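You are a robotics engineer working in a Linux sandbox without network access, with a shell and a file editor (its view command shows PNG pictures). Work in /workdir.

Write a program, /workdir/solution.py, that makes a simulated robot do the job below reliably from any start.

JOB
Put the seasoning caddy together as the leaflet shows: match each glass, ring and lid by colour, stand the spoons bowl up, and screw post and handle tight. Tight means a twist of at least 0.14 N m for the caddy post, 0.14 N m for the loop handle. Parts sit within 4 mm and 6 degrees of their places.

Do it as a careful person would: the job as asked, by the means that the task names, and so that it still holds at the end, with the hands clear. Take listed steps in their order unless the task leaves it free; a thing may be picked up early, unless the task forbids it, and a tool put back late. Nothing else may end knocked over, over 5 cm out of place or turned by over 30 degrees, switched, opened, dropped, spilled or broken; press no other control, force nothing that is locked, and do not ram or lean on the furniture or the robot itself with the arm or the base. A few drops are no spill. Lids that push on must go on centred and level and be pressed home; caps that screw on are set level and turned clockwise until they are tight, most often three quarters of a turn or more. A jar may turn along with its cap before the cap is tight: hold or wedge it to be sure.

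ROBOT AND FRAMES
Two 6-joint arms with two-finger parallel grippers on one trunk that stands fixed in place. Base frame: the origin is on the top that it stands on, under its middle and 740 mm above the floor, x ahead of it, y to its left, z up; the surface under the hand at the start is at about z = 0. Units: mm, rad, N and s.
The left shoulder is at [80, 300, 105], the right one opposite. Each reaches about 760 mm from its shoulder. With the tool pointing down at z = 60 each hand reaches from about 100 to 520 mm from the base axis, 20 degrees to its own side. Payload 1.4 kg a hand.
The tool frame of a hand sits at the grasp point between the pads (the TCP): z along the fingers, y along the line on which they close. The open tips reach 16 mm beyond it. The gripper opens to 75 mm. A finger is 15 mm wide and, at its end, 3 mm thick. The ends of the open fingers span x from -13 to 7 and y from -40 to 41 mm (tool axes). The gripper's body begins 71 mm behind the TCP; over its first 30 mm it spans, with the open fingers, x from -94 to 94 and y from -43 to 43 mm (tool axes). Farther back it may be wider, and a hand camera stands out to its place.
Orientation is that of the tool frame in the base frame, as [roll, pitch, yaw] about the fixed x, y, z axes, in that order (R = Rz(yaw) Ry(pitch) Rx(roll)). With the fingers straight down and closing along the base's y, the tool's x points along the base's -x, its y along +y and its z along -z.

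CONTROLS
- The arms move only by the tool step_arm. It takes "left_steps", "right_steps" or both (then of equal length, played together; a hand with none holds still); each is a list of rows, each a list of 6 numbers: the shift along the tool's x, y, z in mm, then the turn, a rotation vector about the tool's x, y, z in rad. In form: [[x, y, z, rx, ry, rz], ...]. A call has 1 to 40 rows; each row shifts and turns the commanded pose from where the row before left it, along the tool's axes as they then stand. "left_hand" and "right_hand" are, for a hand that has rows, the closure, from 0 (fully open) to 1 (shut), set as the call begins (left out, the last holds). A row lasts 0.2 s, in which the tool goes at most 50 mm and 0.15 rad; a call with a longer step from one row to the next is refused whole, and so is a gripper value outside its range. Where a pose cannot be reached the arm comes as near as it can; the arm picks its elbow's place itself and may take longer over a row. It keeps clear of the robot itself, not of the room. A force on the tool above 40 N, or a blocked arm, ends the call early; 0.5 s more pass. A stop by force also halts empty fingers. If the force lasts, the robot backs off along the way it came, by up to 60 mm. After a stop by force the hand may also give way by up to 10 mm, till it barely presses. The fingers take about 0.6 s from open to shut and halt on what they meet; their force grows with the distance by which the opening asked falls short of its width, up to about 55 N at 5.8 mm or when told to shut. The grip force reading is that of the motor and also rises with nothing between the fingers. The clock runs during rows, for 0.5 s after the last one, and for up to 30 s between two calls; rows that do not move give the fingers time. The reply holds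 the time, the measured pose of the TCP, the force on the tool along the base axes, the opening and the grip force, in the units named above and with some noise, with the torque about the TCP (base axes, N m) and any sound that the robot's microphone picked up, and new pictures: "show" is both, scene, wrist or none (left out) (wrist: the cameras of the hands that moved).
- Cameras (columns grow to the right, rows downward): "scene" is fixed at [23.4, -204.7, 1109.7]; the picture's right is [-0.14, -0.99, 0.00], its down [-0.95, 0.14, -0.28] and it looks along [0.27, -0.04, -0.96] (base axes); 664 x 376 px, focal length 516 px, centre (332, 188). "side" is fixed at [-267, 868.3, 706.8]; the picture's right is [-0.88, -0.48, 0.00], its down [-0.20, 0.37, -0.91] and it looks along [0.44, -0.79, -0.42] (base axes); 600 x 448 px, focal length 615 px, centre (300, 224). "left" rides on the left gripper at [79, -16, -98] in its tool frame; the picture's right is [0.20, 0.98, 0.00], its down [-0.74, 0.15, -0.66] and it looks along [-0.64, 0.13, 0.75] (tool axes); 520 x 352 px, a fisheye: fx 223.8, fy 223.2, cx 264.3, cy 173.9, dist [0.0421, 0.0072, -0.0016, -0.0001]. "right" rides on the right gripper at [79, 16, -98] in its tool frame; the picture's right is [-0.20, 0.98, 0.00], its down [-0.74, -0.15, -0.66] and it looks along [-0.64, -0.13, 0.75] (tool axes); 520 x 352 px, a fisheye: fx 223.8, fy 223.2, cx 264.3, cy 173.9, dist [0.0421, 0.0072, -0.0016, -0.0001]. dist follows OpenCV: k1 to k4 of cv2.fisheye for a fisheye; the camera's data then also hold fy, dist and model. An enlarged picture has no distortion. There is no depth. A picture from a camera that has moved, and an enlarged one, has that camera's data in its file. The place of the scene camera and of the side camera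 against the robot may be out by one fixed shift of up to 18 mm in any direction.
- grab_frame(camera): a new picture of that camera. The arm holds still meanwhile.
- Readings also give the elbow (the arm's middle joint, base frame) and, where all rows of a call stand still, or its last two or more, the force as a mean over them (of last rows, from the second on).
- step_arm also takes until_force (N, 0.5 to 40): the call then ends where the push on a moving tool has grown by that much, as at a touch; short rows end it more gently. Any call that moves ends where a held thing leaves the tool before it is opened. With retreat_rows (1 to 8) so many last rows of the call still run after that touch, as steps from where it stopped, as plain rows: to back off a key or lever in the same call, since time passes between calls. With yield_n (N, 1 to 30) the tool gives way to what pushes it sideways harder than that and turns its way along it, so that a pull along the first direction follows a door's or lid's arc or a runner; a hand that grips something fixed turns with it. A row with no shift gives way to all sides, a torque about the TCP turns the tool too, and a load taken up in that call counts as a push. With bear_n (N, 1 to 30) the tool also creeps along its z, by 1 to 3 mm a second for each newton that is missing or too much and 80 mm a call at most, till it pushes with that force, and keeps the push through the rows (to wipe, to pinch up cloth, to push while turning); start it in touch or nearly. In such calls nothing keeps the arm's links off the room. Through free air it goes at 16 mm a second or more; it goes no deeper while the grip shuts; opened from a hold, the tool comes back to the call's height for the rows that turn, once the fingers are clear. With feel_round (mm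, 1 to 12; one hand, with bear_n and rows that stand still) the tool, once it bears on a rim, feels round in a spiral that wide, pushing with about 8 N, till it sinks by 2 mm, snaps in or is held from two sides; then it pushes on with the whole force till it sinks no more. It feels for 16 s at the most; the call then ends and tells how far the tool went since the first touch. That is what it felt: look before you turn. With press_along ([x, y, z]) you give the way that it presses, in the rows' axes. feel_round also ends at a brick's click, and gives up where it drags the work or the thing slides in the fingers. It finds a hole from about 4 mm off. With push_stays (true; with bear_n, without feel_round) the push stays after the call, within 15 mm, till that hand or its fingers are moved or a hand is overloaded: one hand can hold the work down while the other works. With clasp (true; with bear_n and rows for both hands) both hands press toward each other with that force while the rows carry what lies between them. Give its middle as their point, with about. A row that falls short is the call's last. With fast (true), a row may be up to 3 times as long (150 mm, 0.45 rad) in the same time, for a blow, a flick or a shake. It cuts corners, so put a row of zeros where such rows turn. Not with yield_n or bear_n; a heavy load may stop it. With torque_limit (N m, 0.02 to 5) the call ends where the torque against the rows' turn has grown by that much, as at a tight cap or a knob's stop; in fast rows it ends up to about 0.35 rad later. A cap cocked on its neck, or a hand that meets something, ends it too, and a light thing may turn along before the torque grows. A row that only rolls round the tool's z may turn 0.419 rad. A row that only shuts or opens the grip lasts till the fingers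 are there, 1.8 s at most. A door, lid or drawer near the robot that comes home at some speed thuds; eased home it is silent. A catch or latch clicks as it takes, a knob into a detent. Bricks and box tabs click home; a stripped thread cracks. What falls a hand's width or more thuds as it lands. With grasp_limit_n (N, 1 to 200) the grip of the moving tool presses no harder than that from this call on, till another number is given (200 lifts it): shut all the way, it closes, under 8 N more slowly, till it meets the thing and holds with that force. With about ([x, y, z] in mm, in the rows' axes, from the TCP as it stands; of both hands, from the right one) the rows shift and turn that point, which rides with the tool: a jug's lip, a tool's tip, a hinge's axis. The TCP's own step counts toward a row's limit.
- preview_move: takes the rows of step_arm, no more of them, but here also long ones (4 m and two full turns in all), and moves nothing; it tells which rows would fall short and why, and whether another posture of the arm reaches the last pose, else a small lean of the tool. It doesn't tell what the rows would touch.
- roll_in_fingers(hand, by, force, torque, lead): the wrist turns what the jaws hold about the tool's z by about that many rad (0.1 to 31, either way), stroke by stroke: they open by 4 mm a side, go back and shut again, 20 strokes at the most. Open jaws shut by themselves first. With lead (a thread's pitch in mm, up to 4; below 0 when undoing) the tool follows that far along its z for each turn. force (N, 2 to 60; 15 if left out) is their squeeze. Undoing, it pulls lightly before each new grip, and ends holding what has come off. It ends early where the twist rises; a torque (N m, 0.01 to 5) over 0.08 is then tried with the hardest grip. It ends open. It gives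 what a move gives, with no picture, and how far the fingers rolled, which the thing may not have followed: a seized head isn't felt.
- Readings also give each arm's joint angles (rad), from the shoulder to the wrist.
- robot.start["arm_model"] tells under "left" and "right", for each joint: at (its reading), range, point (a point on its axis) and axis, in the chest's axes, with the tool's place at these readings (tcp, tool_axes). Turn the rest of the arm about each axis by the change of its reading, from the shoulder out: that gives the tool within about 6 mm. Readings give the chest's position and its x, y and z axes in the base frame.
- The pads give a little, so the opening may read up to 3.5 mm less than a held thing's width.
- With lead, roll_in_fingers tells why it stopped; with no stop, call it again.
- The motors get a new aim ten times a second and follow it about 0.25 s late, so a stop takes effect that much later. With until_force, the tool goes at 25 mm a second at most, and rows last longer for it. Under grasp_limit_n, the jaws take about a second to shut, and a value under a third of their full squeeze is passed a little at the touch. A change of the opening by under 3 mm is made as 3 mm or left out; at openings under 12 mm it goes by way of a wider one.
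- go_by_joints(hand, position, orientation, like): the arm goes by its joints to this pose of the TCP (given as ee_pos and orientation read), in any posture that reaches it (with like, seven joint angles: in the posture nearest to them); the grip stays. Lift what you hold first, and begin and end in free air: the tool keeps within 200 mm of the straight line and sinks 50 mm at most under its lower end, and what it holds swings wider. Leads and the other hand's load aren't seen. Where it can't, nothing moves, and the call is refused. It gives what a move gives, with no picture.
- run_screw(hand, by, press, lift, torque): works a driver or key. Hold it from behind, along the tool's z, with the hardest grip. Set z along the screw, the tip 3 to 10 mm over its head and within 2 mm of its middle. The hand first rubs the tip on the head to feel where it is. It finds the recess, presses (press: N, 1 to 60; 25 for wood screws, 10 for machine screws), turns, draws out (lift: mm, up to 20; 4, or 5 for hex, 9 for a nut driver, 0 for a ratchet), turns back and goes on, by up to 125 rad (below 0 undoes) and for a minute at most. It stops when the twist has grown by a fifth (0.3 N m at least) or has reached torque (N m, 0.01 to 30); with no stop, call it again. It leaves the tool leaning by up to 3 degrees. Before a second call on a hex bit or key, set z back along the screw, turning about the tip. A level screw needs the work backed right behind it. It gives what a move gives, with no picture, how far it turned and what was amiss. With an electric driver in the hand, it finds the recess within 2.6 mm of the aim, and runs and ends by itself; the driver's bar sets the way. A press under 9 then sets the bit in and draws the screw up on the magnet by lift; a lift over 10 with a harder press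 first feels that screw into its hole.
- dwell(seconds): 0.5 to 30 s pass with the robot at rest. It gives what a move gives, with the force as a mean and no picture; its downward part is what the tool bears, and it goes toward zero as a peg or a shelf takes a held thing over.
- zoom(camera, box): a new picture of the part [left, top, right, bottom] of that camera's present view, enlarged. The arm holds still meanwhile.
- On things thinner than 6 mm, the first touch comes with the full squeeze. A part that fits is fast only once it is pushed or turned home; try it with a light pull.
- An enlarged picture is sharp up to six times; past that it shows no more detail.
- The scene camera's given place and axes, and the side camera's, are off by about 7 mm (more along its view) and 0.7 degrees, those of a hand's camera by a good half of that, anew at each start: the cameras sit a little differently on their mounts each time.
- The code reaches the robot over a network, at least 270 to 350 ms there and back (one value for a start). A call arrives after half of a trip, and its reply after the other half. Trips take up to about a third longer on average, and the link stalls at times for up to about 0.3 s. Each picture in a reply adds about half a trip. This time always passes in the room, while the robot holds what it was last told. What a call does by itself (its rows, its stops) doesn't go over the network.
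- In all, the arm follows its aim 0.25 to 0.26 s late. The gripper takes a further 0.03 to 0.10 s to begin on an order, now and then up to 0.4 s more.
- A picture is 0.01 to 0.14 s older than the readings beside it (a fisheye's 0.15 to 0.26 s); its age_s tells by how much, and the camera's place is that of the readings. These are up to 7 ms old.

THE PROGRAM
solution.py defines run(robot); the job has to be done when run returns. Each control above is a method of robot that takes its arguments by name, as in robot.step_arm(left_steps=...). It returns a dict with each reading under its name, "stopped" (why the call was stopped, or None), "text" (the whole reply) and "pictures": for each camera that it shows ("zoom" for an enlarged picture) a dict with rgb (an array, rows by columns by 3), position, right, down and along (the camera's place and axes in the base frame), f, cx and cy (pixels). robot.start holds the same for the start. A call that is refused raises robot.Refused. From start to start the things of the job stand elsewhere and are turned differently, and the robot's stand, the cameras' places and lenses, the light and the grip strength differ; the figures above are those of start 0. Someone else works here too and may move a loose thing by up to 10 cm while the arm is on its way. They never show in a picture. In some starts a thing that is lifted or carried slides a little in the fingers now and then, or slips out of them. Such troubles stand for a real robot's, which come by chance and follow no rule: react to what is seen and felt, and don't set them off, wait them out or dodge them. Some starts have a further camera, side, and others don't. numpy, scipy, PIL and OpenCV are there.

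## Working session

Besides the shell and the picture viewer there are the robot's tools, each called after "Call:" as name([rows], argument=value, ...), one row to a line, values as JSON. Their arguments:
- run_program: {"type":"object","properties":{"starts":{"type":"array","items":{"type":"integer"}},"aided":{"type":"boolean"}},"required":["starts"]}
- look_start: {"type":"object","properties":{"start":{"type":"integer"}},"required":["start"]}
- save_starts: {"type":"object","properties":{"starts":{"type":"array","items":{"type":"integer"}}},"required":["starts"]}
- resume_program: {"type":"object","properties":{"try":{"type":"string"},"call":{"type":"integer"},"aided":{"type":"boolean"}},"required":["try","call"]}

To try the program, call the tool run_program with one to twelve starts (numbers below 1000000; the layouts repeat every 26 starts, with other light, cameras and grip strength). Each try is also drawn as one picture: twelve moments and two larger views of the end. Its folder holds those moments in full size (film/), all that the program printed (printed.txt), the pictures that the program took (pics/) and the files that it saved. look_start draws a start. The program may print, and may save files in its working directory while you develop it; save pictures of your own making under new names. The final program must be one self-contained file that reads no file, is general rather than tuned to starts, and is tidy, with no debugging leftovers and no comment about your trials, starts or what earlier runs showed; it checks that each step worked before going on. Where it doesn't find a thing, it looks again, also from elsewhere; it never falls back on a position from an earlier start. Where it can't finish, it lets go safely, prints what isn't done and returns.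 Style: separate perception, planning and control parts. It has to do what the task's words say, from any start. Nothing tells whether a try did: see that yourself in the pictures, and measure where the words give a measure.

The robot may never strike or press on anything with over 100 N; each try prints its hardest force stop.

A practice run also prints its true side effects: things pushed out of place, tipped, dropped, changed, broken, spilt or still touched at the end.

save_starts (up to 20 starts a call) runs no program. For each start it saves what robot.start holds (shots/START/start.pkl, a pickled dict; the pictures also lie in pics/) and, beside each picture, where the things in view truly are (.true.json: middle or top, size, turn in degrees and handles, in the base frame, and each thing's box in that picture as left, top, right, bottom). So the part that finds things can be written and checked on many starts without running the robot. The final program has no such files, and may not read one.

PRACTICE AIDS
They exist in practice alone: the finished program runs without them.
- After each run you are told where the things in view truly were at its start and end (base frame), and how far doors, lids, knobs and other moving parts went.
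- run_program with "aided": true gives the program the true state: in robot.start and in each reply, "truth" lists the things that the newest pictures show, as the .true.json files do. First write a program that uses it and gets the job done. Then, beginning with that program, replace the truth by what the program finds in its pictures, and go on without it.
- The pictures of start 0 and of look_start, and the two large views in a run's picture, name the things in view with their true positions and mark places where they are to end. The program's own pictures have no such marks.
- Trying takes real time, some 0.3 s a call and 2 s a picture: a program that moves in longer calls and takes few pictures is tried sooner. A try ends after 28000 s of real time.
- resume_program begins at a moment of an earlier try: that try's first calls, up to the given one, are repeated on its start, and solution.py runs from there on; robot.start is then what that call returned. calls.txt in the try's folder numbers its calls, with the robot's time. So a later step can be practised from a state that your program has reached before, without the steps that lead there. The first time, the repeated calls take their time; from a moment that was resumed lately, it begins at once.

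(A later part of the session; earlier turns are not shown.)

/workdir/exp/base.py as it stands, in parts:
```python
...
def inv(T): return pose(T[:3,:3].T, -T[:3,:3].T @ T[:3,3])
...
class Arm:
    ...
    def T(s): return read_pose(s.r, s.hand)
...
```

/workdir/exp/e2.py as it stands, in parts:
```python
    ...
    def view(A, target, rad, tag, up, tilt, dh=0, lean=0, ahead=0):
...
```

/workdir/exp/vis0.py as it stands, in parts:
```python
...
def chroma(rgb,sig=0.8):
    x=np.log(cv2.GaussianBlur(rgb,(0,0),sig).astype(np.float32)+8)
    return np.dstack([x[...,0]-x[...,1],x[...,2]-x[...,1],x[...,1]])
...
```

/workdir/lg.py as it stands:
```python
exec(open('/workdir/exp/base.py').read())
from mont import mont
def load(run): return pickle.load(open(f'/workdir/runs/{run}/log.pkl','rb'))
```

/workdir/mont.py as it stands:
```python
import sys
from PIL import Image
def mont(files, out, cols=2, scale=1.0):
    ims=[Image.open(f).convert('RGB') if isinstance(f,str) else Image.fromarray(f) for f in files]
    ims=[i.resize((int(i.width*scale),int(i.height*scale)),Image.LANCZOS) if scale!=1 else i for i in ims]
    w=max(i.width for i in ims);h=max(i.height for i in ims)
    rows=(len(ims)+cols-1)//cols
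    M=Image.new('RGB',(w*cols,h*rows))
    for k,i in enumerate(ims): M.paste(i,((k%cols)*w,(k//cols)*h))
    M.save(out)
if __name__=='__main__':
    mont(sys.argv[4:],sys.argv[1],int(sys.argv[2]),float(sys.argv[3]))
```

```bash
cd /workdir
cat > tmp/t1.py <<'EOF'
exec(open('lg.py').read()); exec(open('exp/vis0.py').read())
for run in ('004_start0','004_start7','005_start2','005_start12'):
    L=load(run);print(run)
    last=None
    for d in L:
        for k,p in d['pictures'].items():
            ch=chroma(p['rgb']); v=ch[::4,::4].reshape(-1,3); t=v[(v[:,0]<-.12)&(v[:,0]>-.6)&(v[:,1]>-.18)]
            if (d['tag'],k)!=last: print('  ',d['tag'],d.get('cam'),k,round(len(t)/len(v),2),np.median(t,0) if len(t) else None, round(p['f']))
            last=(d['tag'],k)
EOF
python3 tmp/t1.py
```

```text
004_start0
   start None scene 0.53 [-0.27  0.02  4.8 ] 516
   start None right 0.45 [-0.32  0.04  4.68] 224
   start None left 0.35 [-0.3   0.03  4.7 ] 224
   start None side 0.26 [-0.32  0.02  4.62] 615
   frame left zoom 0.57 [-0.3   0.03  4.72] 489
   caddy post left zoom 0.35 [-0.29  0.03  4.88] 1092
   loop handle left zoom 0.61 [-0.31  0.03  4.96] 843
   fish left zoom 0.69 [-0.31  0.04  4.9 ] 870
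   yellow lid left zoom 0.72 [-0.32  0.03  4.9 ] 1088
   foot left zoom 0.34 [-0.3   0.03  4.81] 399
   vinegar right zoom 0.74 [-0.32  0.02  4.91] 827
   sugar right zoom 0.73 [-0.31  0.02  4.92] 827
   chilli right zoom 0.63 [-0.32  0.03  4.86] 824
   red lid right zoom 0.76 [-0.33  0.04  5.05] 1044
   white lid right zoom 0.75 [-0.33  0.04  4.67] 1101
   green lid right zoom 0.74 [-0.34  0.03  4.93] 1076
   spoon right zoom 0.68 [-0.31  0.03  4.97] 686
   scene None scene 0.55 [-0.28  0.01  4.83] 516
004_start7
   start None scene 0.48 [-0.31  0.03  4.66] 401
   start None right 0.36 [-0.28  0.01  4.6 ] 224
   start None left 0.38 [-0.26 -0.03  4.62] 224
   start None side 0.29 [-0.22 -0.01  4.86] 578
   frame left zoom 0.54 [-0.26 -0.03  4.71] 491
   caddy post left zoom 0.32 [-0.26 -0.03  4.88] 1078
   loop handle left zoom 0.56 [-0.27 -0.03  4.93] 865
   fish left zoom 0.71 [-0.29 -0.03  4.8 ] 860
   yellow lid left zoom 0.74 [-0.3  -0.02  4.96] 1088
   foot left zoom 0.39 [-0.27 -0.02  4.94] 402
   vinegar right zoom 0.71 [-0.28 -0.01  4.8 ] 799
   sugar right zoom 0.71 [-0.28  0.    4.95] 815
   chilli right zoom 0.65 [-0.29  0.01  4.92] 811
   red lid right zoom 0.74 [-0.29  0.01  4.93] 1032
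   white lid right zoom 0.72 [-0.28  0.01  4.61] 1052
   green lid right zoom 0.55 [-0.29  0.    4.78] 1057
   spoon right zoom 0.61 [-0.29  0.01  4.92] 682
   scene None scene 0.52 [-0.35  0.03  4.66] 401
005_start2
   start None scene 0.45 [-0.27  0.02  4.8 ] 516
   start None right 0.33 [-0.23 -0.01  4.57] 224
   start None left 0.35 [-0.2  -0.04  4.71] 224
   start None side 0.33 [-0.3   0.01  4.56] 615
   caddy foot side zoom 0.42 [-0.26  0.01  4.89] 2027
   chilli flakes glass side zoom 0.47 [-0.23  0.02  4.93] 4115
   red lid side zoom 0.38 [-0.23  0.02  4.93] 5013
   seasoning spoon side zoom 0.19 [-0.25  0.02  4.69] 3490
   sugar glass side zoom 0.33 [-0.25  0.02  4.9 ] 4055
   white lid side zoom 0.36 [-0.27  0.02  4.78] 4924
   seasoning spoon side zoom 0.17 [-0.24  0.02  4.73] 3535
   fish sauce glass side zoom 0.7 [-0.31  0.01  4.93] 2626
   yellow lid side zoom 0.8 [-0.32  0.01  5.  ] 2757
   seasoning spoon side zoom 0.12 [-0.24  0.02  4.72] 3581
   vinegar glass side zoom 0.45 [-0.28  0.01  4.65] 3777
   green lid side zoom 0.5 [-0.28  0.01  4.94] 5013
   seasoning spoon side zoom 0.21 [-0.24  0.02  4.74] 3628
   ring frame side zoom 0.57 [-0.29  0.01  4.84] 1902
   caddy post side zoom 0.66 [-0.31  0.01  4.93] 2356
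   loop handle side zoom 0.68 [-0.3   0.01  4.9 ] 2042
   fingers left zoom 0.49 [-0.23 -0.04  4.84] 390
   hand side zoom 0.17 [-0.26  0.01  4.6 ] 1204
   hand2 side zoom 0.3 [-0.28  0.01  4.89] 2651
   hand side zoom 0.17 [-0.26  0.01  4.6 ] 1183
   hand2 side zoom 0.3 [-0.28  0.01  4.89] 2626
   hand side zoom 0.16 [-0.26  0.01  4.6 ] 1163
   hand2 side zoom 0.29 [-0.28  0.01  4.88] 2577
   fingers right zoom 0.46 [-0.25 -0.01  4.82] 387
   hand side zoom 0.01 [-0.15 -0.09  4.36] 2317
   hand2 side zoom 0.01 [-0.15 -0.13  4.63] 5013
   hand side zoom 0.01 [-0.15 -0.08  4.32] 2298
   hand2 side zoom 0.01 [-0.15 -0.13  4.65] 5013
   hand side zoom 0.01 [-0.14 -0.07  4.26] 2279
   hand2 side zoom 0.01 [-0.15 -0.13  4.64] 4924
   scene None scene 0.53 [-0.28  0.02  4.75] 516
005_start12
   start None scene 0.55 [-0.25 -0.02  4.79] 516
   start None right 0.41 [-0.25 -0.01  4.6 ] 224
   start None left 0.37 [-0.24  0.02  4.61] 224
   start None side 0.27 [-0.2   0.    4.84] 578
   caddy foot side zoom 0.26 [-0.16 -0.01  4.89] 1837
   chilli flakes glass side zoom 0.6 [-0.17  0.    5.  ] 2490
   red lid side zoom 0.72 [-0.2   0.01  5.02] 2726
   seasoning spoon side zoom 0.48 [-0.19  0.    5.  ] 1609
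   sugar glass side zoom 0.38 [-0.16 -0.01  5.05] 2643
   white lid side zoom 0.54 [-0.17  0.    5.06] 2815
   seasoning spoon side zoom 0.43 [-0.18  0.01  5.  ] 1579
   fish sauce glass side zoom 0.1 [-0.16 -0.01  4.84] 3754
   yellow lid side zoom 0.06 [-0.16 -0.02  4.84] 4887
   seasoning spoon side zoom 0.51 [-0.17  0.    5.07] 1762
   vinegar glass side zoom 0.36 [-0.17 -0.01  5.  ] 2815
   green lid side zoom 0.63 [-0.2   0.    4.99] 2943
   seasoning spoon side zoom 0.65 [-0.18  0.    5.06] 1865
   ring frame side zoom 0.38 [-0.17 -0.01  5.02] 2443
   caddy post side zoom 0.01 [-0.14  0.    5.06] 4887
   loop handle side zoom 0.13 [-0.16 -0.01  5.09] 4466
   fingers left zoom 0.39 [-0.24  0.02  4.83] 392
   hand side zoom 0.04 [-0.27  0.43  4.61] 2376
   hand2 side zoom 0.0 None 5180
   hand side zoom 0.04 [-0.26  0.43  4.62] 2398
   hand2 side zoom 0.0 None 5180
   hand side zoom 0.04 [-0.26  0.42  4.63] 2376
   hand2 side zoom 0.0 [-0.13  0.03  3.53] 5180
   fingers right zoom 0.39 [-0.25 -0.01  4.75] 388
   hand side zoom 0.04 [-0.16  0.    5.  ] 1315
   hand2 side zoom 0.03 [-0.18  0.01  4.8 ] 2910
   hand side zoom 0.04 [-0.16  0.    5.04] 1328
   hand2 side zoom 0.02 [-0.17  0.01  4.8 ] 2943
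   scene None scene 0.57 [-0.25 -0.02  4.81] 516
```

```bash
cd /workdir; cat > tmp/t2.py <<'EOF'
exec(open('lg.py').read())
ims=[]
for run in ('004_start0','004_start7'):
    L=load(run)
    for tag,k in (('caddy post',0),('loop handle',0),('spoon',0),('sugar',0),('foot',0)):
        ds=[d for d in L if d['tag']==tag]
        ims.append(ds[0 if run[-1]=='0' else -1]['pictures']['zoom']['rgb'][::-1,::-1].copy())
    print([(t,sum(d['tag']==t for d in L)) for t in dict.fromkeys(d['tag'] for d in L)])
for run in ('005_start2','005_start12'):
    L=load(run);ds=[d for d in L if d['tag']=='fingers']
    print([(d['cam'],d['box'],d['read'][d['cam']+'_opening'] if 'read' in d else None) for d in ds], ds[0].keys())
    for i in ((0,2,4) if run[-2]=='t' else (5,8)): ims.append(ds[i]['pictures']['zoom']['rgb'][::-1,::-1].copy())
mont(ims,'tmp/m.png',5,0.7)
EOF
python3 tmp/t2.py
```

```text
[('start', 1), ('frame', 31), ('caddy post', 2), ('loop handle', 2), ('fish', 2), ('yellow lid', 2), ('foot', 15), ('vinegar', 1), ('sugar', 1), ('chilli', 1), ('red lid', 1), ('white lid', 1), ('green lid', 1), ('spoon', 2), ('scene', 1)]
[('start', 1), ('frame', 31), ('caddy post', 2), ('loop handle', 2), ('fish', 2), ('yellow lid', 2), ('foot', 15), ('vinegar', 1), ('sugar', 1), ('chilli', 1), ('red lid', 1), ('white lid', 1), ('green lid', 1), ('spoon', 2), ('scene', 1)]
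[('left', [141, 78, 379, 315], None), ('left', [141, 78, 379, 315], None), ('left', [141, 78, 379, 315], None), ('left', [141, 78, 379, 315], None), ('left', [141, 78, 379, 315], None), ('right', [150, 76, 389, 316], None), ('right', [150, 76, 389, 316], None), ('right', [150, 76, 389, 316], None), ('right', [150, 76, 389, 316], None), ('right', [150, 76, 389, 316], None)] dict_keys(['stopped', 'text', '1.74 times; it has an f, cx and cy of its own', 'pictures', 'tag', 'box', 'cam', 'opening', 'T', 'truth'])
[('left', [142, 80, 379, 316], None), ('left', [142, 80, 379, 316], None), ('left', [142, 80, 379, 316], None), ('left', [142, 80, 379, 316], None), ('left', [142, 80, 379, 316], None), ('right', [147, 77, 386, 316], None), ('right', [147, 77, 386, 316], None), ('right', [147, 77, 386, 316], None), ('right', [147, 77, 386, 316], None), ('right', [147, 77, 386, 316], None)] dict_keys(['stopped', 'text', '1.75 times; it has an f, cx and cy of its own', 'pictures', 'tag', 'box', 'cam', 'opening', 'T', 'truth'])
```

View /workdir/tmp/m.png

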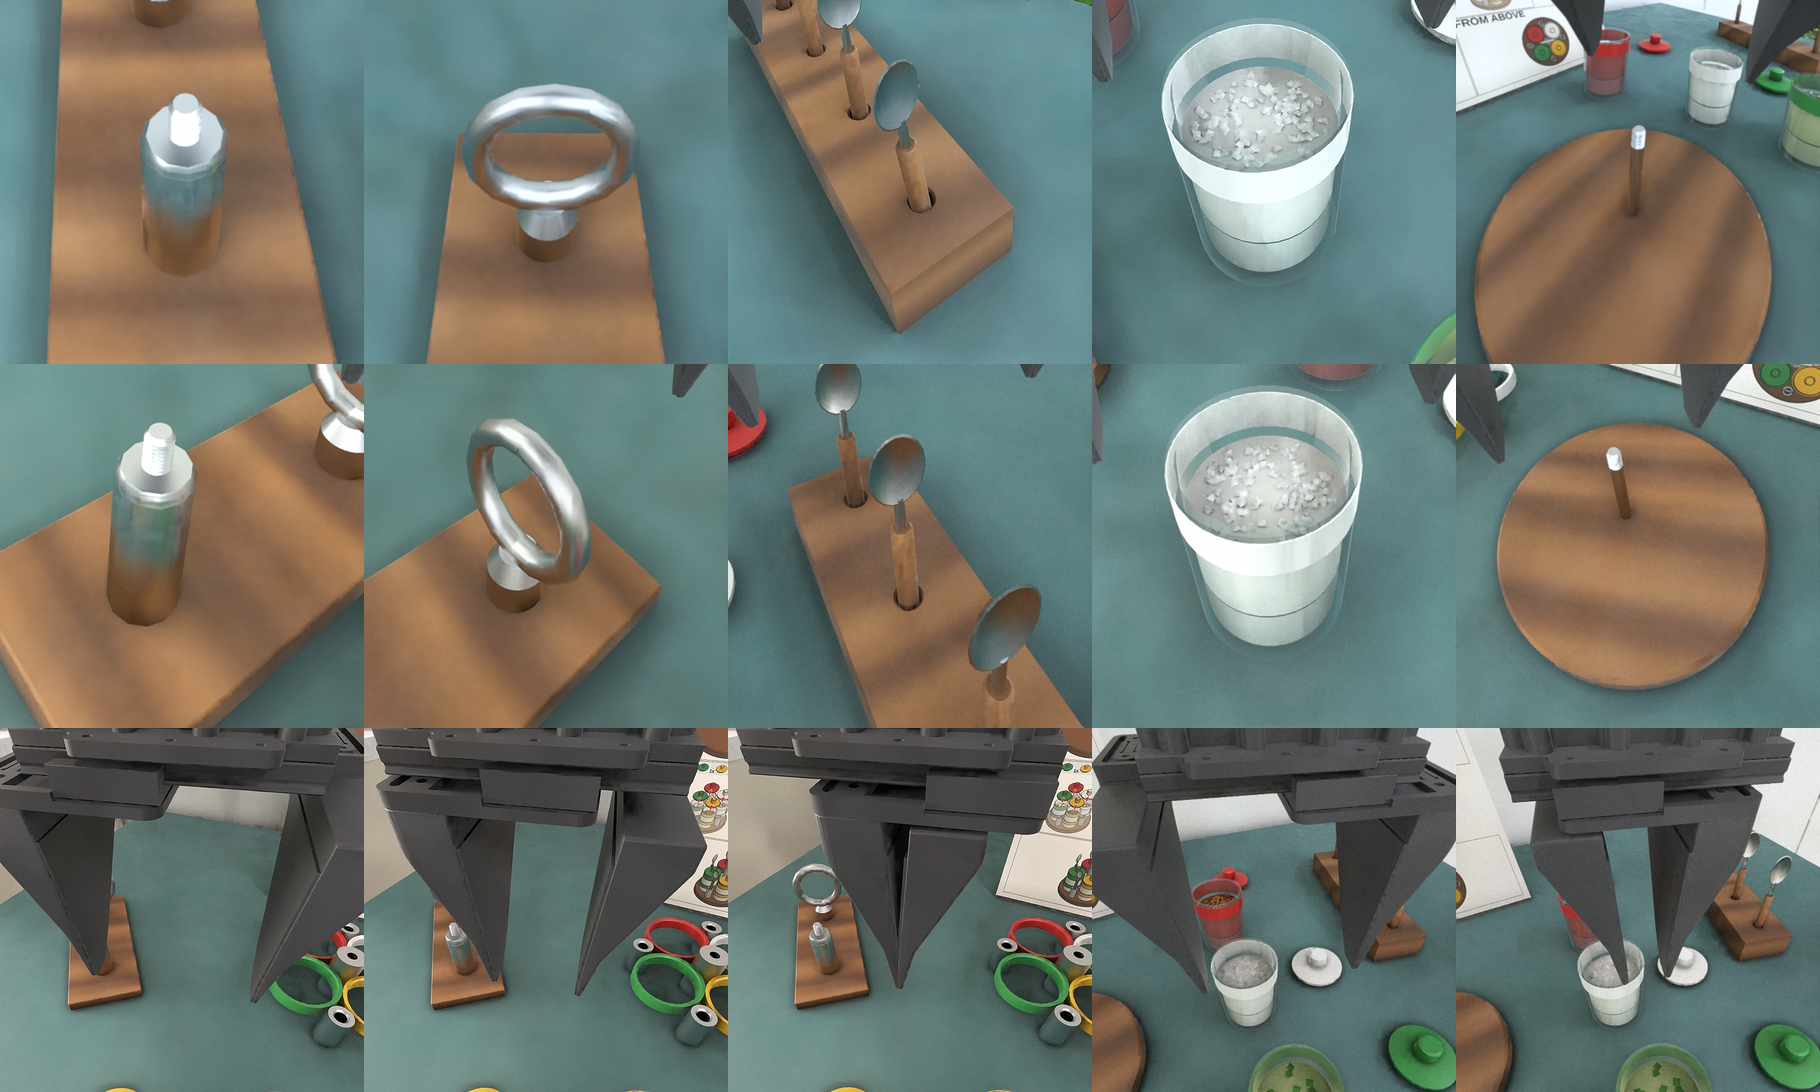

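```bash
cd /workdir; cat runs/005_start2/pics/031_zoom.json; echo; cat > tmp/t2.py <<'EOF'
exec(open('lg.py').read())
ims=[]
for run in ('005_start2','005_start12'):
    L=load(run);ds=[d for d in L if d['tag']=='hand']
    print([d.keys() for d in ds[:1]])
    ims+= [d['pictures']['zoom']['rgb'] for d in ds[:3]]
    print(L[0]['pictures']['left']['right'],L[0]['pictures']['left']['position'])
mont(ims,'tmp/m.png',3,0.85)
EOF
python3 tmp/t2.py; cat exp/e3.py | head -40
```

```text
{"position": [128.4, 300.6, 249.9], "right": [-0.4014, 0.9159, -0.0013], "down": [0.6822, 0.3, 0.6668], "along": [0.611, 0.2668, -0.7452], "f": 390.3, "cx": 271.2, "cy": 202.1, "age_s": 0.177}
[dict_keys(['stopped', 'text', '1.96 times; it has an f, cx and cy of its own', 'pictures', 'tag', 'box', 'cam', 'T', 'truth'])]
[-0.2   0.98 -0.  ] [318.2 280.4 217.3]
[dict_keys(['stopped', 'text', '4.11 times; it has an f, cx and cy of its own', 'pictures', 'tag', 'box', 'cam', 'T', 'truth'])]
[-0.2   0.98 -0.  ] [319.3 279.8 219.3]
def run(robot):
    s = keep('start', robot.start)
    L = Arm(robot, 'left'); R = Arm(robot, 'right')
    for A in (L, R):
        p = A.T[:3,3].copy(); A.go(pose(A.T[:3,:3], p+[0,0,30])); A.go(P(A.hand, p+[0,0,90], 25))
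    R.go(P('right', [60,-600,230], 25)); L.go(P('left', [60,600,230], 25))
    side = Cam(s['pictures']['side'])
    r = robot.grab_frame(camera='side')
    for t in r['truth']:
        zoom_at(robot, side, 'side', t['centre'], max(t['size'])/2+30, t['name'])
    for A, sg in ((L,1),(R,-1)):
        A.go(P(A.hand,[170,sg*520,200],15)); A.go(P(A.hand,[200,sg*330,150],0))
        for g in (0,0.25,0.5,0.75,1):
            r = A.rows([[0]*6]*4, grip=g)
            zoom_at(robot, hand_cam(robot,A), A.hand, (A.T@[-10,0,-15,1])[:3], 65, 'fingers', opening=r[A.hand+'_opening'], T=A.T)
        A.rows([[0]*6]*4, grip=0)
        d = A.T[:3,3]-side.T[:3,3]; az = math.degrees(math.atan2(d[1],d[0])) - math.degrees(math.atan2(sg*30,140))
        for k in range(4):
            dh = (az+90*k+180)%360-180
            if abs(dh) < 112:
                A.go(P(A.hand,[200,sg*330,150],0,dh), still=1)
                zoom_at(robot, side, 'side', (A.T@[-10,0,-70,1])[:3], 130, 'hand', T=A.T)
                zoom_at(robot, side, 'side', (A.T@[-10,0,-20,1])[:3], 60, 'hand2', T=A.T)
        A.go(P(A.hand,[170,sg*520,200],15)); A.go(P(A.hand, [60,sg*600,230], 25))
    keep('scene', robot.grab_frame(camera='scene'))
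    dump()
```

View /workdir/tmp/m.png

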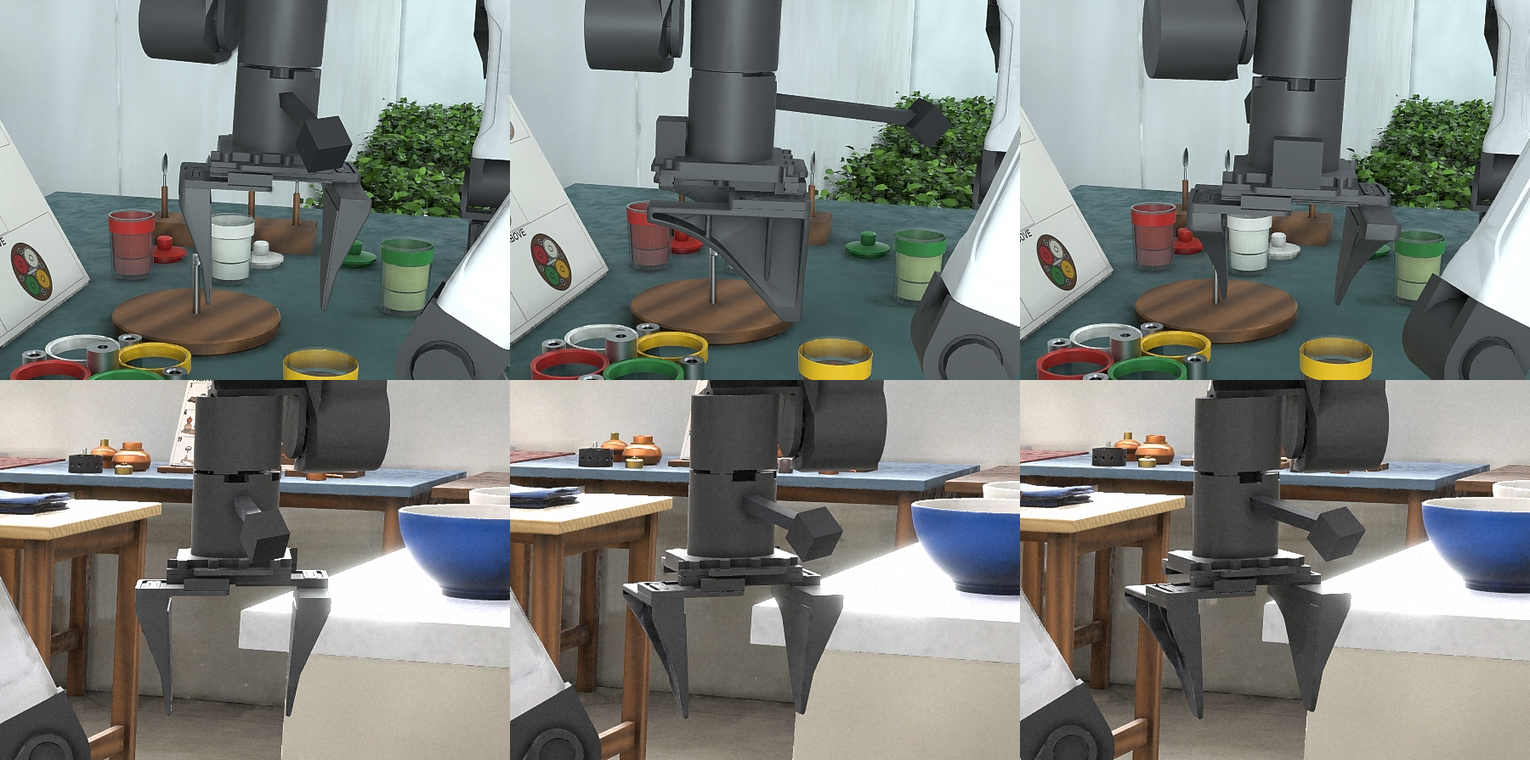

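```bash
cd /workdir; cat > src/10_geometry.py <<'EOF'
"""Assembles the seasoning caddy: ring frame, post, glasses, lids, loop handle, spoons.

Perception  fits 3-D models of the parts to picture edges and keeps one joint estimate of the
            parts' poses and of the errors of arms and cameras.
Planning    chooses arm, grasp and path by reach and clearance.
Control     moves the soft arms accurately, grips, presses and turns.
Job         goes through the leaflet's steps and checks each of them.

Units are mm, rad, N and N m. Poses are 4 x 4 matrices in the base frame.
"""
import itertools
import math
from dataclasses import dataclass, field

import cv2
import numpy as np
from scipy.spatial import ConvexHull
from scipy.spatial.transform import Rotation

# ======================================================================================
# Geometry and kinematics
# ======================================================================================

DEG = math.pi / 180
HANDS = ("left", "right")


class Trouble(Exception):
    """A step did not work out; the message says what was seen or felt."""


def norm(vectors):
    return np.linalg.norm(vectors, axis=-1)


def unit(vectors):
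    return vectors / (norm(vectors)[..., None] + 1e-12)


def wrap(angle, period=2 * math.pi):
    return (angle + period / 2) % period - period / 2


def shift(x=0.0, y=0.0, z=0.0):
    pose = np.tile(np.eye(4), np.broadcast(x, y, z).shape + (1, 1))
    pose[..., 0, 3], pose[..., 1, 3], pose[..., 2, 3] = x, y, z
    return pose


def turn(axis, angle):
    """Rotation about the axis "x", "y" or "z"; the angle may be an array."""
    i, j = {"x": (1, 2), "y": (2, 0), "z": (0, 1)}[axis]
    pose = np.tile(np.eye(4), np.shape(angle) + (1, 1))
    pose[..., i, i] = pose[..., j, j] = np.cos(angle)
    pose[..., j, i] = np.sin(angle)
    pose[..., i, j] = -np.sin(angle)
    return pose


def twist(step):
    """Pose of a six-number step: a shift, then a rotation vector."""
    step = np.asarray(step, float)
    pose = shift(step[..., 0], step[..., 1], step[..., 2])
    pose[..., :3, :3] = Rotation.from_rotvec(step[..., 3:]).as_matrix()
    return pose


def inverse(pose):
    return np.linalg.inv(pose)


def step_between(start, end):
    """The six-number step, in the axes of start, that leads to end."""
    relative = inverse(start) @ end
    return np.r_[relative[:3, 3], Rotation.from_matrix(relative[:3, :3]).as_rotvec()]


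def blend(start, end, share):
    return start @ twist(step_between(start, end) * share)


def apply(pose, points):
    return np.asarray(points, float) @ np.swapaxes(pose[..., :3, :3], -1, -2) + (
        pose[:3, 3] if pose.ndim == 2 else pose[..., None, :3, 3])


def adjoint(pose):
    """Carries a small step from the pose's own axes to those of its parent."""
    matrix = np.kron(np.eye(2), pose[:3, :3])
    matrix[:3, 3:] = np.cross(pose[:3, 3], pose[:3, :3], axisb=0, axisc=0)
    return matrix


def yaw_of(pose):
    return math.atan2(pose[1, 0], pose[0, 0])


def slant_of(pose):
    """Angle between the pose's z axis and the vertical."""
    return math.acos(np.clip(pose[2, 2], -1, 1))


def upright(pose):
    return shift(*pose[:3, 3]) @ turn("z", yaw_of(pose))


POINTING_DOWN = np.diag([-1.0, 1.0, -1.0, 1.0])


def attitude(heading, tilt=0.0, lean=0.0):
    """Tool orientation. Heading runs from the camera to the fingers, tilt swings the fingers
    that way from straight down, and lean swings them sideways."""
    return turn("z", heading) @ turn("y", -np.asarray(tilt)) @ turn("x", lean) @ POINTING_DOWN


class Kinematics:
    """One six-joint arm: swivel, shoulder, elbow, wrist pitch, wrist lean and roll."""

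    UPPER_ARM, FOREARM, WRIST = 264.0, np.array([245.0, 0.0, 60.0]), 74.0
    TOOL = shift(-44.0, 0.0, -166.3) @ POINTING_DOWN
    LOW = np.array([-2.583, -1.536, 0.035, -1.536, 0.035, -2.059])
    HIGH = np.array([3.019, 2.059, 3.054, 1.536, 3.107, 2.059])

    def __init__(self, hand):
        self.sign = -1 if hand == "left" else 1
        self.base = np.array([60.0, -300.0 * self.sign, 105.0])

    def links(self, joints):
        """Poses at the six joints and, last, of the tool."""
        q = np.moveaxis(np.asarray(joints, float), -1, 0)
        steps = (shift(*self.base) @ turn("z", self.sign * q[0]),
                 shift(20.0) @ turn("y", q[1]),
                 shift(z=self.UPPER_ARM) @ turn("y", q[2] - math.pi / 2),
                 shift(*self.FOREARM) @ turn("y", q[3] - math.pi / 2),
                 shift(z=-self.WRIST) @ turn("x", -self.sign * (q[4] - math.pi / 2)),
                 turn("z", -self.sign * q[5]),
                 self.TOOL)
        return list(itertools.accumulate(steps, np.matmul))

    def tool(self, joints):
        return self.links(joints)[-1]

    def axes(self, joints):
        """A point on each joint's axis, the axes' directions, and the tool pose."""
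        links = self.links(joints)
        directions = [self.sign * links[0][:3, 2], *(link[:3, 1] for link in links[1:4]),
                      -self.sign * links[4][:3, 0], -self.sign * links[5][:3, 2]]
        return np.array([link[:3, 3] for link in links[:6]]), np.array(directions), links[6]

    def joints(self, tool):
        """Joint angles for tool poses; a pose out of reach gives a stretched elbow."""
        wrist = tool @ inverse(self.TOOL)
        x, y, z = np.moveaxis(wrist[..., :3, 3] - self.base, -1, 0)
        swivel = np.arctan2(y, x)
        rest = turn("z", -swivel) @ wrist
        pitch = np.arctan2(rest[..., 0, 2], rest[..., 2, 2])
        lean = -np.arcsin(np.clip(rest[..., 1, 2], -1, 1))
        roll = np.arctan2(rest[..., 1, 0], rest[..., 1, 1])
        out = np.hypot(x, y) - 20.0 + self.WRIST * np.sin(pitch)
        up = z + self.WRIST * np.cos(pitch)
        span, upper, fore = np.hypot(out, up), self.UPPER_ARM, norm(self.FOREARM)
        spread = np.arccos(np.clip((upper**2 + span**2 - fore**2) / (2 * upper * span), -1, 1))
        shoulder = np.arctan2(out, up) - spread
        forearm = math.atan2(self.FOREARM[2], self.FOREARM[0]) - np.arctan2(
            up - upper * np.cos(shoulder), out - upper * np.sin(shoulder))
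        return np.stack([self.sign * swivel, shoulder, forearm - shoulder + math.pi / 2,
                         pitch - forearm + math.pi / 2, math.pi / 2 - self.sign * lean,
                         -self.sign * roll], axis=-1)

    def margin(self, joints):
        """How far the joints are from their nearest limit, a nearly straight elbow included."""
        low = self.LOW + [0, 0, 0.45, 0, 0, 0]
        return np.minimum(joints - low, self.HIGH - joints).min(axis=-1)

    def weight_torques(self, joints, payload):
        """Torque of the arm's own weight and of a payload (kg) about each joint."""
        points, directions, tool = self.axes(joints)
        masses = np.array([1.2, 1.0, 0.45, 0.4, 0.8, payload])
        centres = np.array([points[1:3].mean(0), points[2:4].mean(0), points[3], points[4],
                            apply(tool, [-35, 0, -100]), tool[:3, 3]])
        return np.array([
            np.cross(centres[first:] - point, [0, 0, -0.00981]) @ direction @ masses[first:]
            for first, point, direction in zip((0, 0, 1, 2, 4, 4), points, directions)])

    def bearing(self, place):
        """Direction from the arm's base to a place."""
        return math.atan2(place[1] - self.base[1], place[0] - self.base[0])


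KINEMATICS = {hand: Kinematics(hand) for hand in HANDS}
EOF
cat > src/20_shapes.py <<'EOF'


# ======================================================================================
# Models of the parts
# ======================================================================================

TABLE, WOOD, RED, GREEN, YELLOW, WHITE, HOLE, HAND, MIRROR, FILLING = range(10)
COLOURS = {"red": RED, "white": WHITE, "green": GREEN, "yellow": YELLOW}


class Lathe:
    """A solid of revolution. The profile runs up the outside and holds (radius, height,
    material up to the next point); frame places the solid's axes in the part."""

    def __init__(self, profile, frame=np.eye(4), squash=1.0):
        self.rigid = frame
        self.frame = frame @ np.diag([1.0, squash, 1.0, 1.0])
        self.to_own = inverse(self.frame)
        corners = np.array([point[:2] for point in profile], float)
        self.start, self.end = corners[:-1], corners[1:]
        self.materials = np.array([point[2] for point in profile[:-1]])
        self.low, self.high = np.minimum(self.start, self.end), np.maximum(self.start, self.end)

    def cast(self, eye, rays):
        """Where each ray first meets the solid, in ray lengths, and the material there."""
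        x, y, z = apply(self.to_own, eye)
        dx, dy, dz = (rays @ self.to_own[:3, :3].T).T[:, :, None]
        widening, rise = (self.end - self.start).T
        flat = np.abs(rise) < 1e-6
        slope = widening / np.where(flat, 1.0, rise)
        radius = self.start[:, 0] + slope * (z - self.start[:, 1])
        a = dx**2 + dy**2 - (slope * dz)**2
        b = dx * x + dy * y - radius * slope * dz
        with np.errstate(all="ignore"):
            root = np.sqrt(b**2 - a * (x**2 + y**2 - radius**2))
            depth = (self.start[:, 1] - z) / dz
            reach = np.hypot(x + depth * dx, y + depth * dy)
            hit = flat & (depth > 0) & (reach >= self.low[:, 0]) & (reach <= self.high[:, 0])
            depth = np.where(hit, depth, np.inf)
            for other in ((-b - root) / a, (-b + root) / a):
                height = z + other * dz
                hit = ~flat & (other > 0) & (height >= self.low[:, 1]) & (height <= self.high[:, 1])
                depth = np.where(hit & (other < depth), other, depth)
        return depth.min(axis=1), self.materials[depth.argmin(axis=1)]

    def outline(self, eye, spacing):
        """Points and tangents of the lines that may show as edges from the eye."""
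        eye = apply(self.to_own, eye)
        widening, rise = (self.end - self.start).T
        points, tangents = [], []
        for k, (radius, height) in enumerate(self.start):
            if radius > 0:
                angle = np.linspace(0, 2 * math.pi, max(12, int(6.3 * radius / spacing)), False)
                cos, sin = np.cos(angle), np.sin(angle)
                facing = [rise[n] * (eye[0] * cos + eye[1] * sin - radius)
                          > widening[n] * (eye[2] - height) for n in (k - 1, k)]
                border = self.materials[k - 1] != self.materials[k]
                shows = (facing[0] != facing[1]) | (border & facing[0])
                points.append(np.c_[radius * cos, radius * sin, height + 0 * cos][shows])
                tangents.append(np.c_[-sin, cos, 0 * cos][shows])
            if abs(rise[k]) > 1e-6:
                slope = widening[k] / rise[k]
                cosine = (radius + slope * (eye[2] - height)) / (norm(eye[:2]) + 1e-9)
                count = round(abs(rise[k]) / spacing) if abs(cosine) < 1 else 0
                for side in (-1, 1) if count else ():
                    angle = math.atan2(eye[1], eye[0]) + side * math.acos(cosine)
                    out = np.array([math.cos(angle), math.sin(angle), 0.0])
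                    along = slope * out + [0, 0, 1]
                    points.append(radius * out + [0, 0, height]
                                  + np.outer((np.arange(count) + 0.5) / count * rise[k], along))
                    tangents.append(np.tile(along, (count, 1)))
        return apply(self.frame, np.vstack(points)), np.vstack(tangents) @ self.frame[:3, :3].T

    def surface(self):
        """Points spread over the surface, and their materials."""
        points, materials = [], []
        for start, end, material in zip(self.start, self.end, self.materials):
            count = math.ceil(norm(end - start) / 12)
            for share in (np.arange(count) + 0.5) / count:
                radius, height = start + share * (end - start)
                angle = np.linspace(0, 2 * math.pi, int(np.clip(radius / 1.8, 3, 16)), False)
                points += [(radius * math.cos(a), radius * math.sin(a), height) for a in angle]
                materials += [material] * len(angle)
        return apply(self.frame, points), np.array(materials)

    def distance(self, points):
        """Distance to the solid, taken as a stack of full discs."""
        own = apply(inverse(self.rigid), points)
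        radius, height = norm(own[:, :2])[:, None], own[:, 2:]
        walls = self.end[:, 1] > self.start[:, 1]
        out = radius - self.high[walls, 0]
        beyond = np.maximum(self.low[walls, 1] - height, height - self.high[walls, 1])
        return np.where((out > 0) & (beyond > 0), np.hypot(out, beyond),
                        np.maximum(out, beyond)).min(axis=1)


class Block:
    """A convex solid of one material, given by its corners."""

    def __init__(self, corners, material):
        self.corners, self.material = np.array(corners, float), material
        hull = ConvexHull(self.corners)
        self.planes, self.faces = hull.equations, hull.simplices
        self.creases = [(face, other, *np.intersect1d(self.faces[face], self.faces[other]))
                        for face, others in enumerate(hull.neighbors)
                        for other in others if other > face]

    def cast(self, eye, rays):
        closing = rays @ self.planes[:, :3].T
        with np.errstate(all="ignore"):
            depth = -(self.planes @ np.r_[eye, 1]) / closing
        enter = np.where(closing < 0, depth, 0).max(axis=1)
        leave = np.where(closing > 0, depth, np.inf).min(axis=1)
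        return np.where(enter < leave, enter, np.inf), np.full(len(rays), self.material)

    def outline(self, eye, spacing):
        facing = self.planes @ np.r_[eye, 1] > 0
        points, tangents = [np.empty((0, 3))], [np.empty((0, 3))]
        for face, other, first, last in self.creases:
            if facing[face] != facing[other]:
                along = self.corners[last] - self.corners[first]
                count = math.ceil(norm(along) / spacing)
                points.append(self.corners[first]
                              + np.outer((np.arange(count) + 0.5) / count, along))
                tangents.append(np.tile(unit(along), (count, 1)))
        return np.vstack(points), np.vstack(tangents)

    def surface(self):
        shares = np.array([(a, b, 9 - a - b) for a in (1, 4, 7) for b in (1, 4, 7) if a + b < 9])
        points = (shares / 9 @ self.corners[self.faces]).reshape(-1, 3)
        return points, np.full(len(points), self.material)

    def distance(self, points):
        return (points @ self.planes[:, :3].T + self.planes[:, 3]).max(axis=1)


class Shape:
    """A rigid part made of several solids."""

    def __init__(self, *solids):
        self.solids = solids
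        surfaces = [solid.surface() for solid in solids]
        self.points, self.materials = (np.concatenate(column) for column in zip(*surfaces))
        extent = np.vstack([self.points] + [s.corners for s in solids if isinstance(s, Block)])
        self.centre = (extent.min(axis=0) + extent.max(axis=0)) / 2
        self.radius = norm(extent - self.centre).max() + 3

    def cast(self, eye, rays):
        depth, material = np.full(len(rays), np.inf), np.full(len(rays), TABLE)
        near = np.flatnonzero(norm(np.cross(unit(rays), self.centre - eye)) < self.radius)
        for solid in self.solids if len(near) else ():
            own_depth, own_material = solid.cast(eye, rays[near])
            closer = own_depth < depth[near]
            depth[near[closer]], material[near[closer]] = own_depth[closer], own_material[closer]
        return depth, material

    def outline(self, eye, spacing):
        lines = [solid.outline(eye, spacing) for solid in self.solids]
        return (np.vstack(column) for column in zip(*lines))

    def distance(self, points):
        return np.min([solid.distance(points) for solid in self.solids], axis=0)


def box(length, width, height, material):
    return Block(list(itertools.product((-length / 2, length / 2), (-width / 2, width / 2),
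                                        (0, height))), material)


def ring_solid(colour, place):
    corners = [(28.6, 24), (33, 24), (33, 36), (30.3, 36), (28.6, 34.3), (28.6, 24)]
    return Lathe([(*corner, colour) for corner in corners], shift(*place))


def tube_solid(place):
    return Lathe([(0, 0, MIRROR), (10.5, 0, MIRROR), (10.5, 38, WHITE), (6.5, 38, WHITE),
                  (5, 36.3, HOLE), (5, 3, HOLE), (0, 3, HOLE)], shift(*place))


def glass_shape(colour):
    return Shape(Lathe([(0, 5, FILLING), (23.3, 5, FILLING), (23.3, 56, FILLING), (0, 56, FILLING)]),
                 Lathe([(27, 57, colour), (27.6, 57, colour), (27.6, 73, colour),
                        (27, 73, colour), (27, 57, colour)]))


def lid_shape(colour):
    corners = [(0, 0), (23, 0), (23, 7), (28.5, 7), (28.5, 10), (9.5, 16), (9.5, 27), (7.5, 29),
               (0, 29)]
    return Shape(Lathe([(*corner, colour) for corner in corners]))


def finger_solids(opening, side, top=-54.0):
    """One finger in tool axes, up to the given z, as slices that are each convex."""
    sections = [(z, [(x, side * (opening / 2 + y), z) for x, y in (
        (near, 0), (far, 0), (far, thin), (near, thick))]) for z, near, far, thick, thin in FINGER]
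    return [Block(lower + upper, HAND)
            for (_, lower), (z, upper) in zip(sections, sections[1:]) if z >= top]


def fingers_shape(opening, top=-54.0):
    return Shape(*finger_solids(opening, -1, top), *finger_solids(opening, 1, top))


# Cross-sections of a finger: z, x of its camera side and far side, thickness at these two.
FINGER = ((16, 6.5, -5.5, 2.5, 2.5), (-10, 6.5, -28.6, 8, 3), (-34, 6.5, -50, 16, 5),
          (-54, 6.5, -92, 23, 8))

FOOT_TOP, STUD_TOP, HUB_TOP, TUBE_TOP, RING_TOP = 14.0, 80.0, 52.0, 38.0, 36.0
GLASS_TOP, PLUG_DEPTH, POST_SHOULDER, POST_TOP, LOOP_CENTRE = 76.0, 7.0, 52.0, 64.0, 47.5
STAND_TOP, STAND_PLACE, RACK_TOP, RACK_FLOOR, TUBE_FLOOR = 12.0, 47.5, 31.0, 5.0, 3.0
RINGS = {"red": (33, 33), "white": (33, -33), "green": (-33, 33), "yellow": (-33, -33)}
TUBES = ((64, 0), (0, 64), (0, -64), (-64, 0))
RACK_HOLES = (-90, -30, 30, 90)

FOOT = Shape(Lathe([(0, 0, WOOD), (87, 0, WOOD), (87, 12, WOOD), (85, FOOT_TOP, WOOD),
                    (4, FOOT_TOP, MIRROR), (4, 68.5, WHITE), (4, 79, WHITE), (3, STUD_TOP, WHITE),
                    (0, STUD_TOP, WHITE)]))
FRAME = Shape(*(ring_solid(COLOURS[colour], place) for colour, place in RINGS.items()),
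              *(tube_solid(place) for place in TUBES),
              Lathe([(4.4, 0, MIRROR), (13.5, 0, MIRROR), (13.5, HUB_TOP, WHITE),
                     (4.4, HUB_TOP, HOLE), (4.4, 0, HOLE)]))
POST = Shape(Lathe([(0, 0, MIRROR), (10.85, 0, MIRROR), (10.85, 50.5, WHITE),
                    (9.4, POST_SHOULDER, WHITE), (4, POST_SHOULDER, WHITE), (4, 63, WHITE),
                    (3, POST_TOP, WHITE), (0, POST_TOP, WHITE)]))
HANDLE = Shape(Lathe([(0, 0, MIRROR), (10.85, 0, MIRROR), (10.85, 14, WHITE), (6, 21, WHITE),
                      (0, 21, WHITE)]),
               Lathe([(26 + 4.5 * math.cos(a), 4.5 * math.sin(a), WHITE)
                      for a in np.linspace(0, 2 * math.pi, 17)],
                     shift(z=LOOP_CENTRE) @ turn("x", math.pi / 2)))
SPOON = Shape(Lathe([(0, 0, WOOD), (4.3, 0, WOOD), (4.3, 70, WOOD), (1.9, 70, MIRROR),
                     (1.9, 85, MIRROR), (0, 85, MIRROR)]),
              Lathe([(11 * math.sin(a), 99 - 16 * math.cos(a), MIRROR)
                     for a in np.linspace(0, math.pi, 11)], squash=0.3))
STAND = Shape(box(150, 75, STAND_TOP, WOOD))
RACK = Shape(box(240, 45, RACK_TOP, WOOD))
LEAFLET = Shape(Block([(x, y, z) for x, z in ((0, 0), (130, 250), (260, 0)) for y in (-190, 190)],
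                      WHITE))
EOF
cat > src/30_vision.py <<'EOF'


# ======================================================================================
# Perception: pictures, and models fitted to their edges
# ======================================================================================

def soft(value, width):
    """Smooth step from 0 to 1 where the value passes zero."""
    return 0.5 + 0.5 * np.tanh(value / (2 * width))


def sample(image, pixels):
    pixels = np.asarray(pixels, np.float32) - 0.5
    return cv2.remap(image, pixels, None, cv2.INTER_LINEAR, borderMode=cv2.BORDER_REPLICATE)


def colour_tones(rgb):
    """Redness, blueness and brightness, each as a logarithm."""
    red, green, blue = cv2.split(np.log(rgb + np.float32(8)))
    return np.dstack([red - green, blue - green, green])


def table_tone(rgb, otherwise=(-0.28, 0.0, 4.85)):
    """Colour tone of the blue-green table, which serves as the picture's white balance."""
    tones = colour_tones(rgb[::3, ::3].astype(np.float32)).reshape(-1, 3)
    table = tones[(tones[:, 0] < -0.12) & (tones[:, 0] > -0.6) & (np.abs(tones[:, 1]) < 0.17)]
    return np.median(table, axis=0) if len(table) > 0.06 * len(tones) else np.array(otherwise)


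def material_maps(rgb, table):
    """For each material, how well each pixel's colour fits it."""
    red, blue, bright = cv2.split((colour_tones(rgb) - table).astype(np.float32))
    maps = np.zeros((10,) + red.shape, np.float32)
    grey = soft(red - 0.12, 0.03) * soft(0.44 - red, 0.04) * soft(0.16 - np.abs(blue), 0.04)
    maps[TABLE] = soft(0.13 - np.abs(red), 0.03) * soft(0.15 - np.abs(blue), 0.04)
    maps[WOOD] = (soft(red - 0.33, 0.04) * soft(1.05 - red, 0.06) * soft(-blue - 0.1, 0.03)
                  * soft(blue + 0.58, 0.05))
    maps[RED] = soft(red - 0.7, 0.1) * soft(blue + 0.2, 0.05)
    maps[GREEN] = soft(0.05 - red, 0.05) * soft(-blue - 0.22, 0.05)
    maps[YELLOW] = soft(red - 0.2, 0.05) * soft(-blue - 0.55, 0.07) * soft(0.8 - red, 0.06)
    maps[WHITE] = grey * soft(bright - 0.12, 0.07)
    maps[HOLE] = soft(-bright - 0.75, 0.1)
    maps[HAND] = grey * soft(-bright, 0.07)
    return maps


class Lens:
    """Pinhole or fisheye projection from camera axes to pixels."""

    def __init__(self, focal, centre, size, distortion=None):
        self.focal, self.centre = np.array(focal, float), np.array(centre, float)
        self.size, self.distortion = np.array(size), distortion

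    @classmethod
    def of(cls, picture):
        return cls((picture["f"], picture.get("fy", picture["f"])), (picture["cx"], picture["cy"]),
                   picture["rgb"].shape[1::-1], picture.get("dist"))

    def project(self, points):
        if self.distortion is None:
            return points[..., :2] / np.maximum(points[..., 2:], 1e-3) * self.focal + self.centre
        across = norm(points[..., :2]) + 1e-9
        angle = np.arctan2(across, points[..., 2])
        bent = angle * np.polyval([*self.distortion[::-1], 1], angle**2)
        return points[..., :2] * (bent / across)[..., None] * self.focal + self.centre

    def shows(self, pixels, border=3):
        return ((pixels > border) & (pixels < self.size - border)).all(axis=-1)


class View:
    """A picture, prepared for finding edges between materials."""

    def __init__(self, rgb, lens, table):
        self.rgb, self.lens, self.table = rgb, lens, table
        self.smooth = cv2.GaussianBlur(rgb.astype(np.float32), (0, 0), 0.8)
        self.stack = np.vstack(material_maps(self.smooth, table))

    def reduced(self, factor):
        if factor == 1:
            return self
        rgb = cv2.resize(self.rgb, None, fx=1 / factor, fy=1 / factor, interpolation=cv2.INTER_AREA)
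        lens = Lens(self.lens.focal / factor, self.lens.centre / factor, rgb.shape[1::-1],
                    self.lens.distortion)
        return View(rgb, lens, self.table)

    def likeness(self, materials, pixels):
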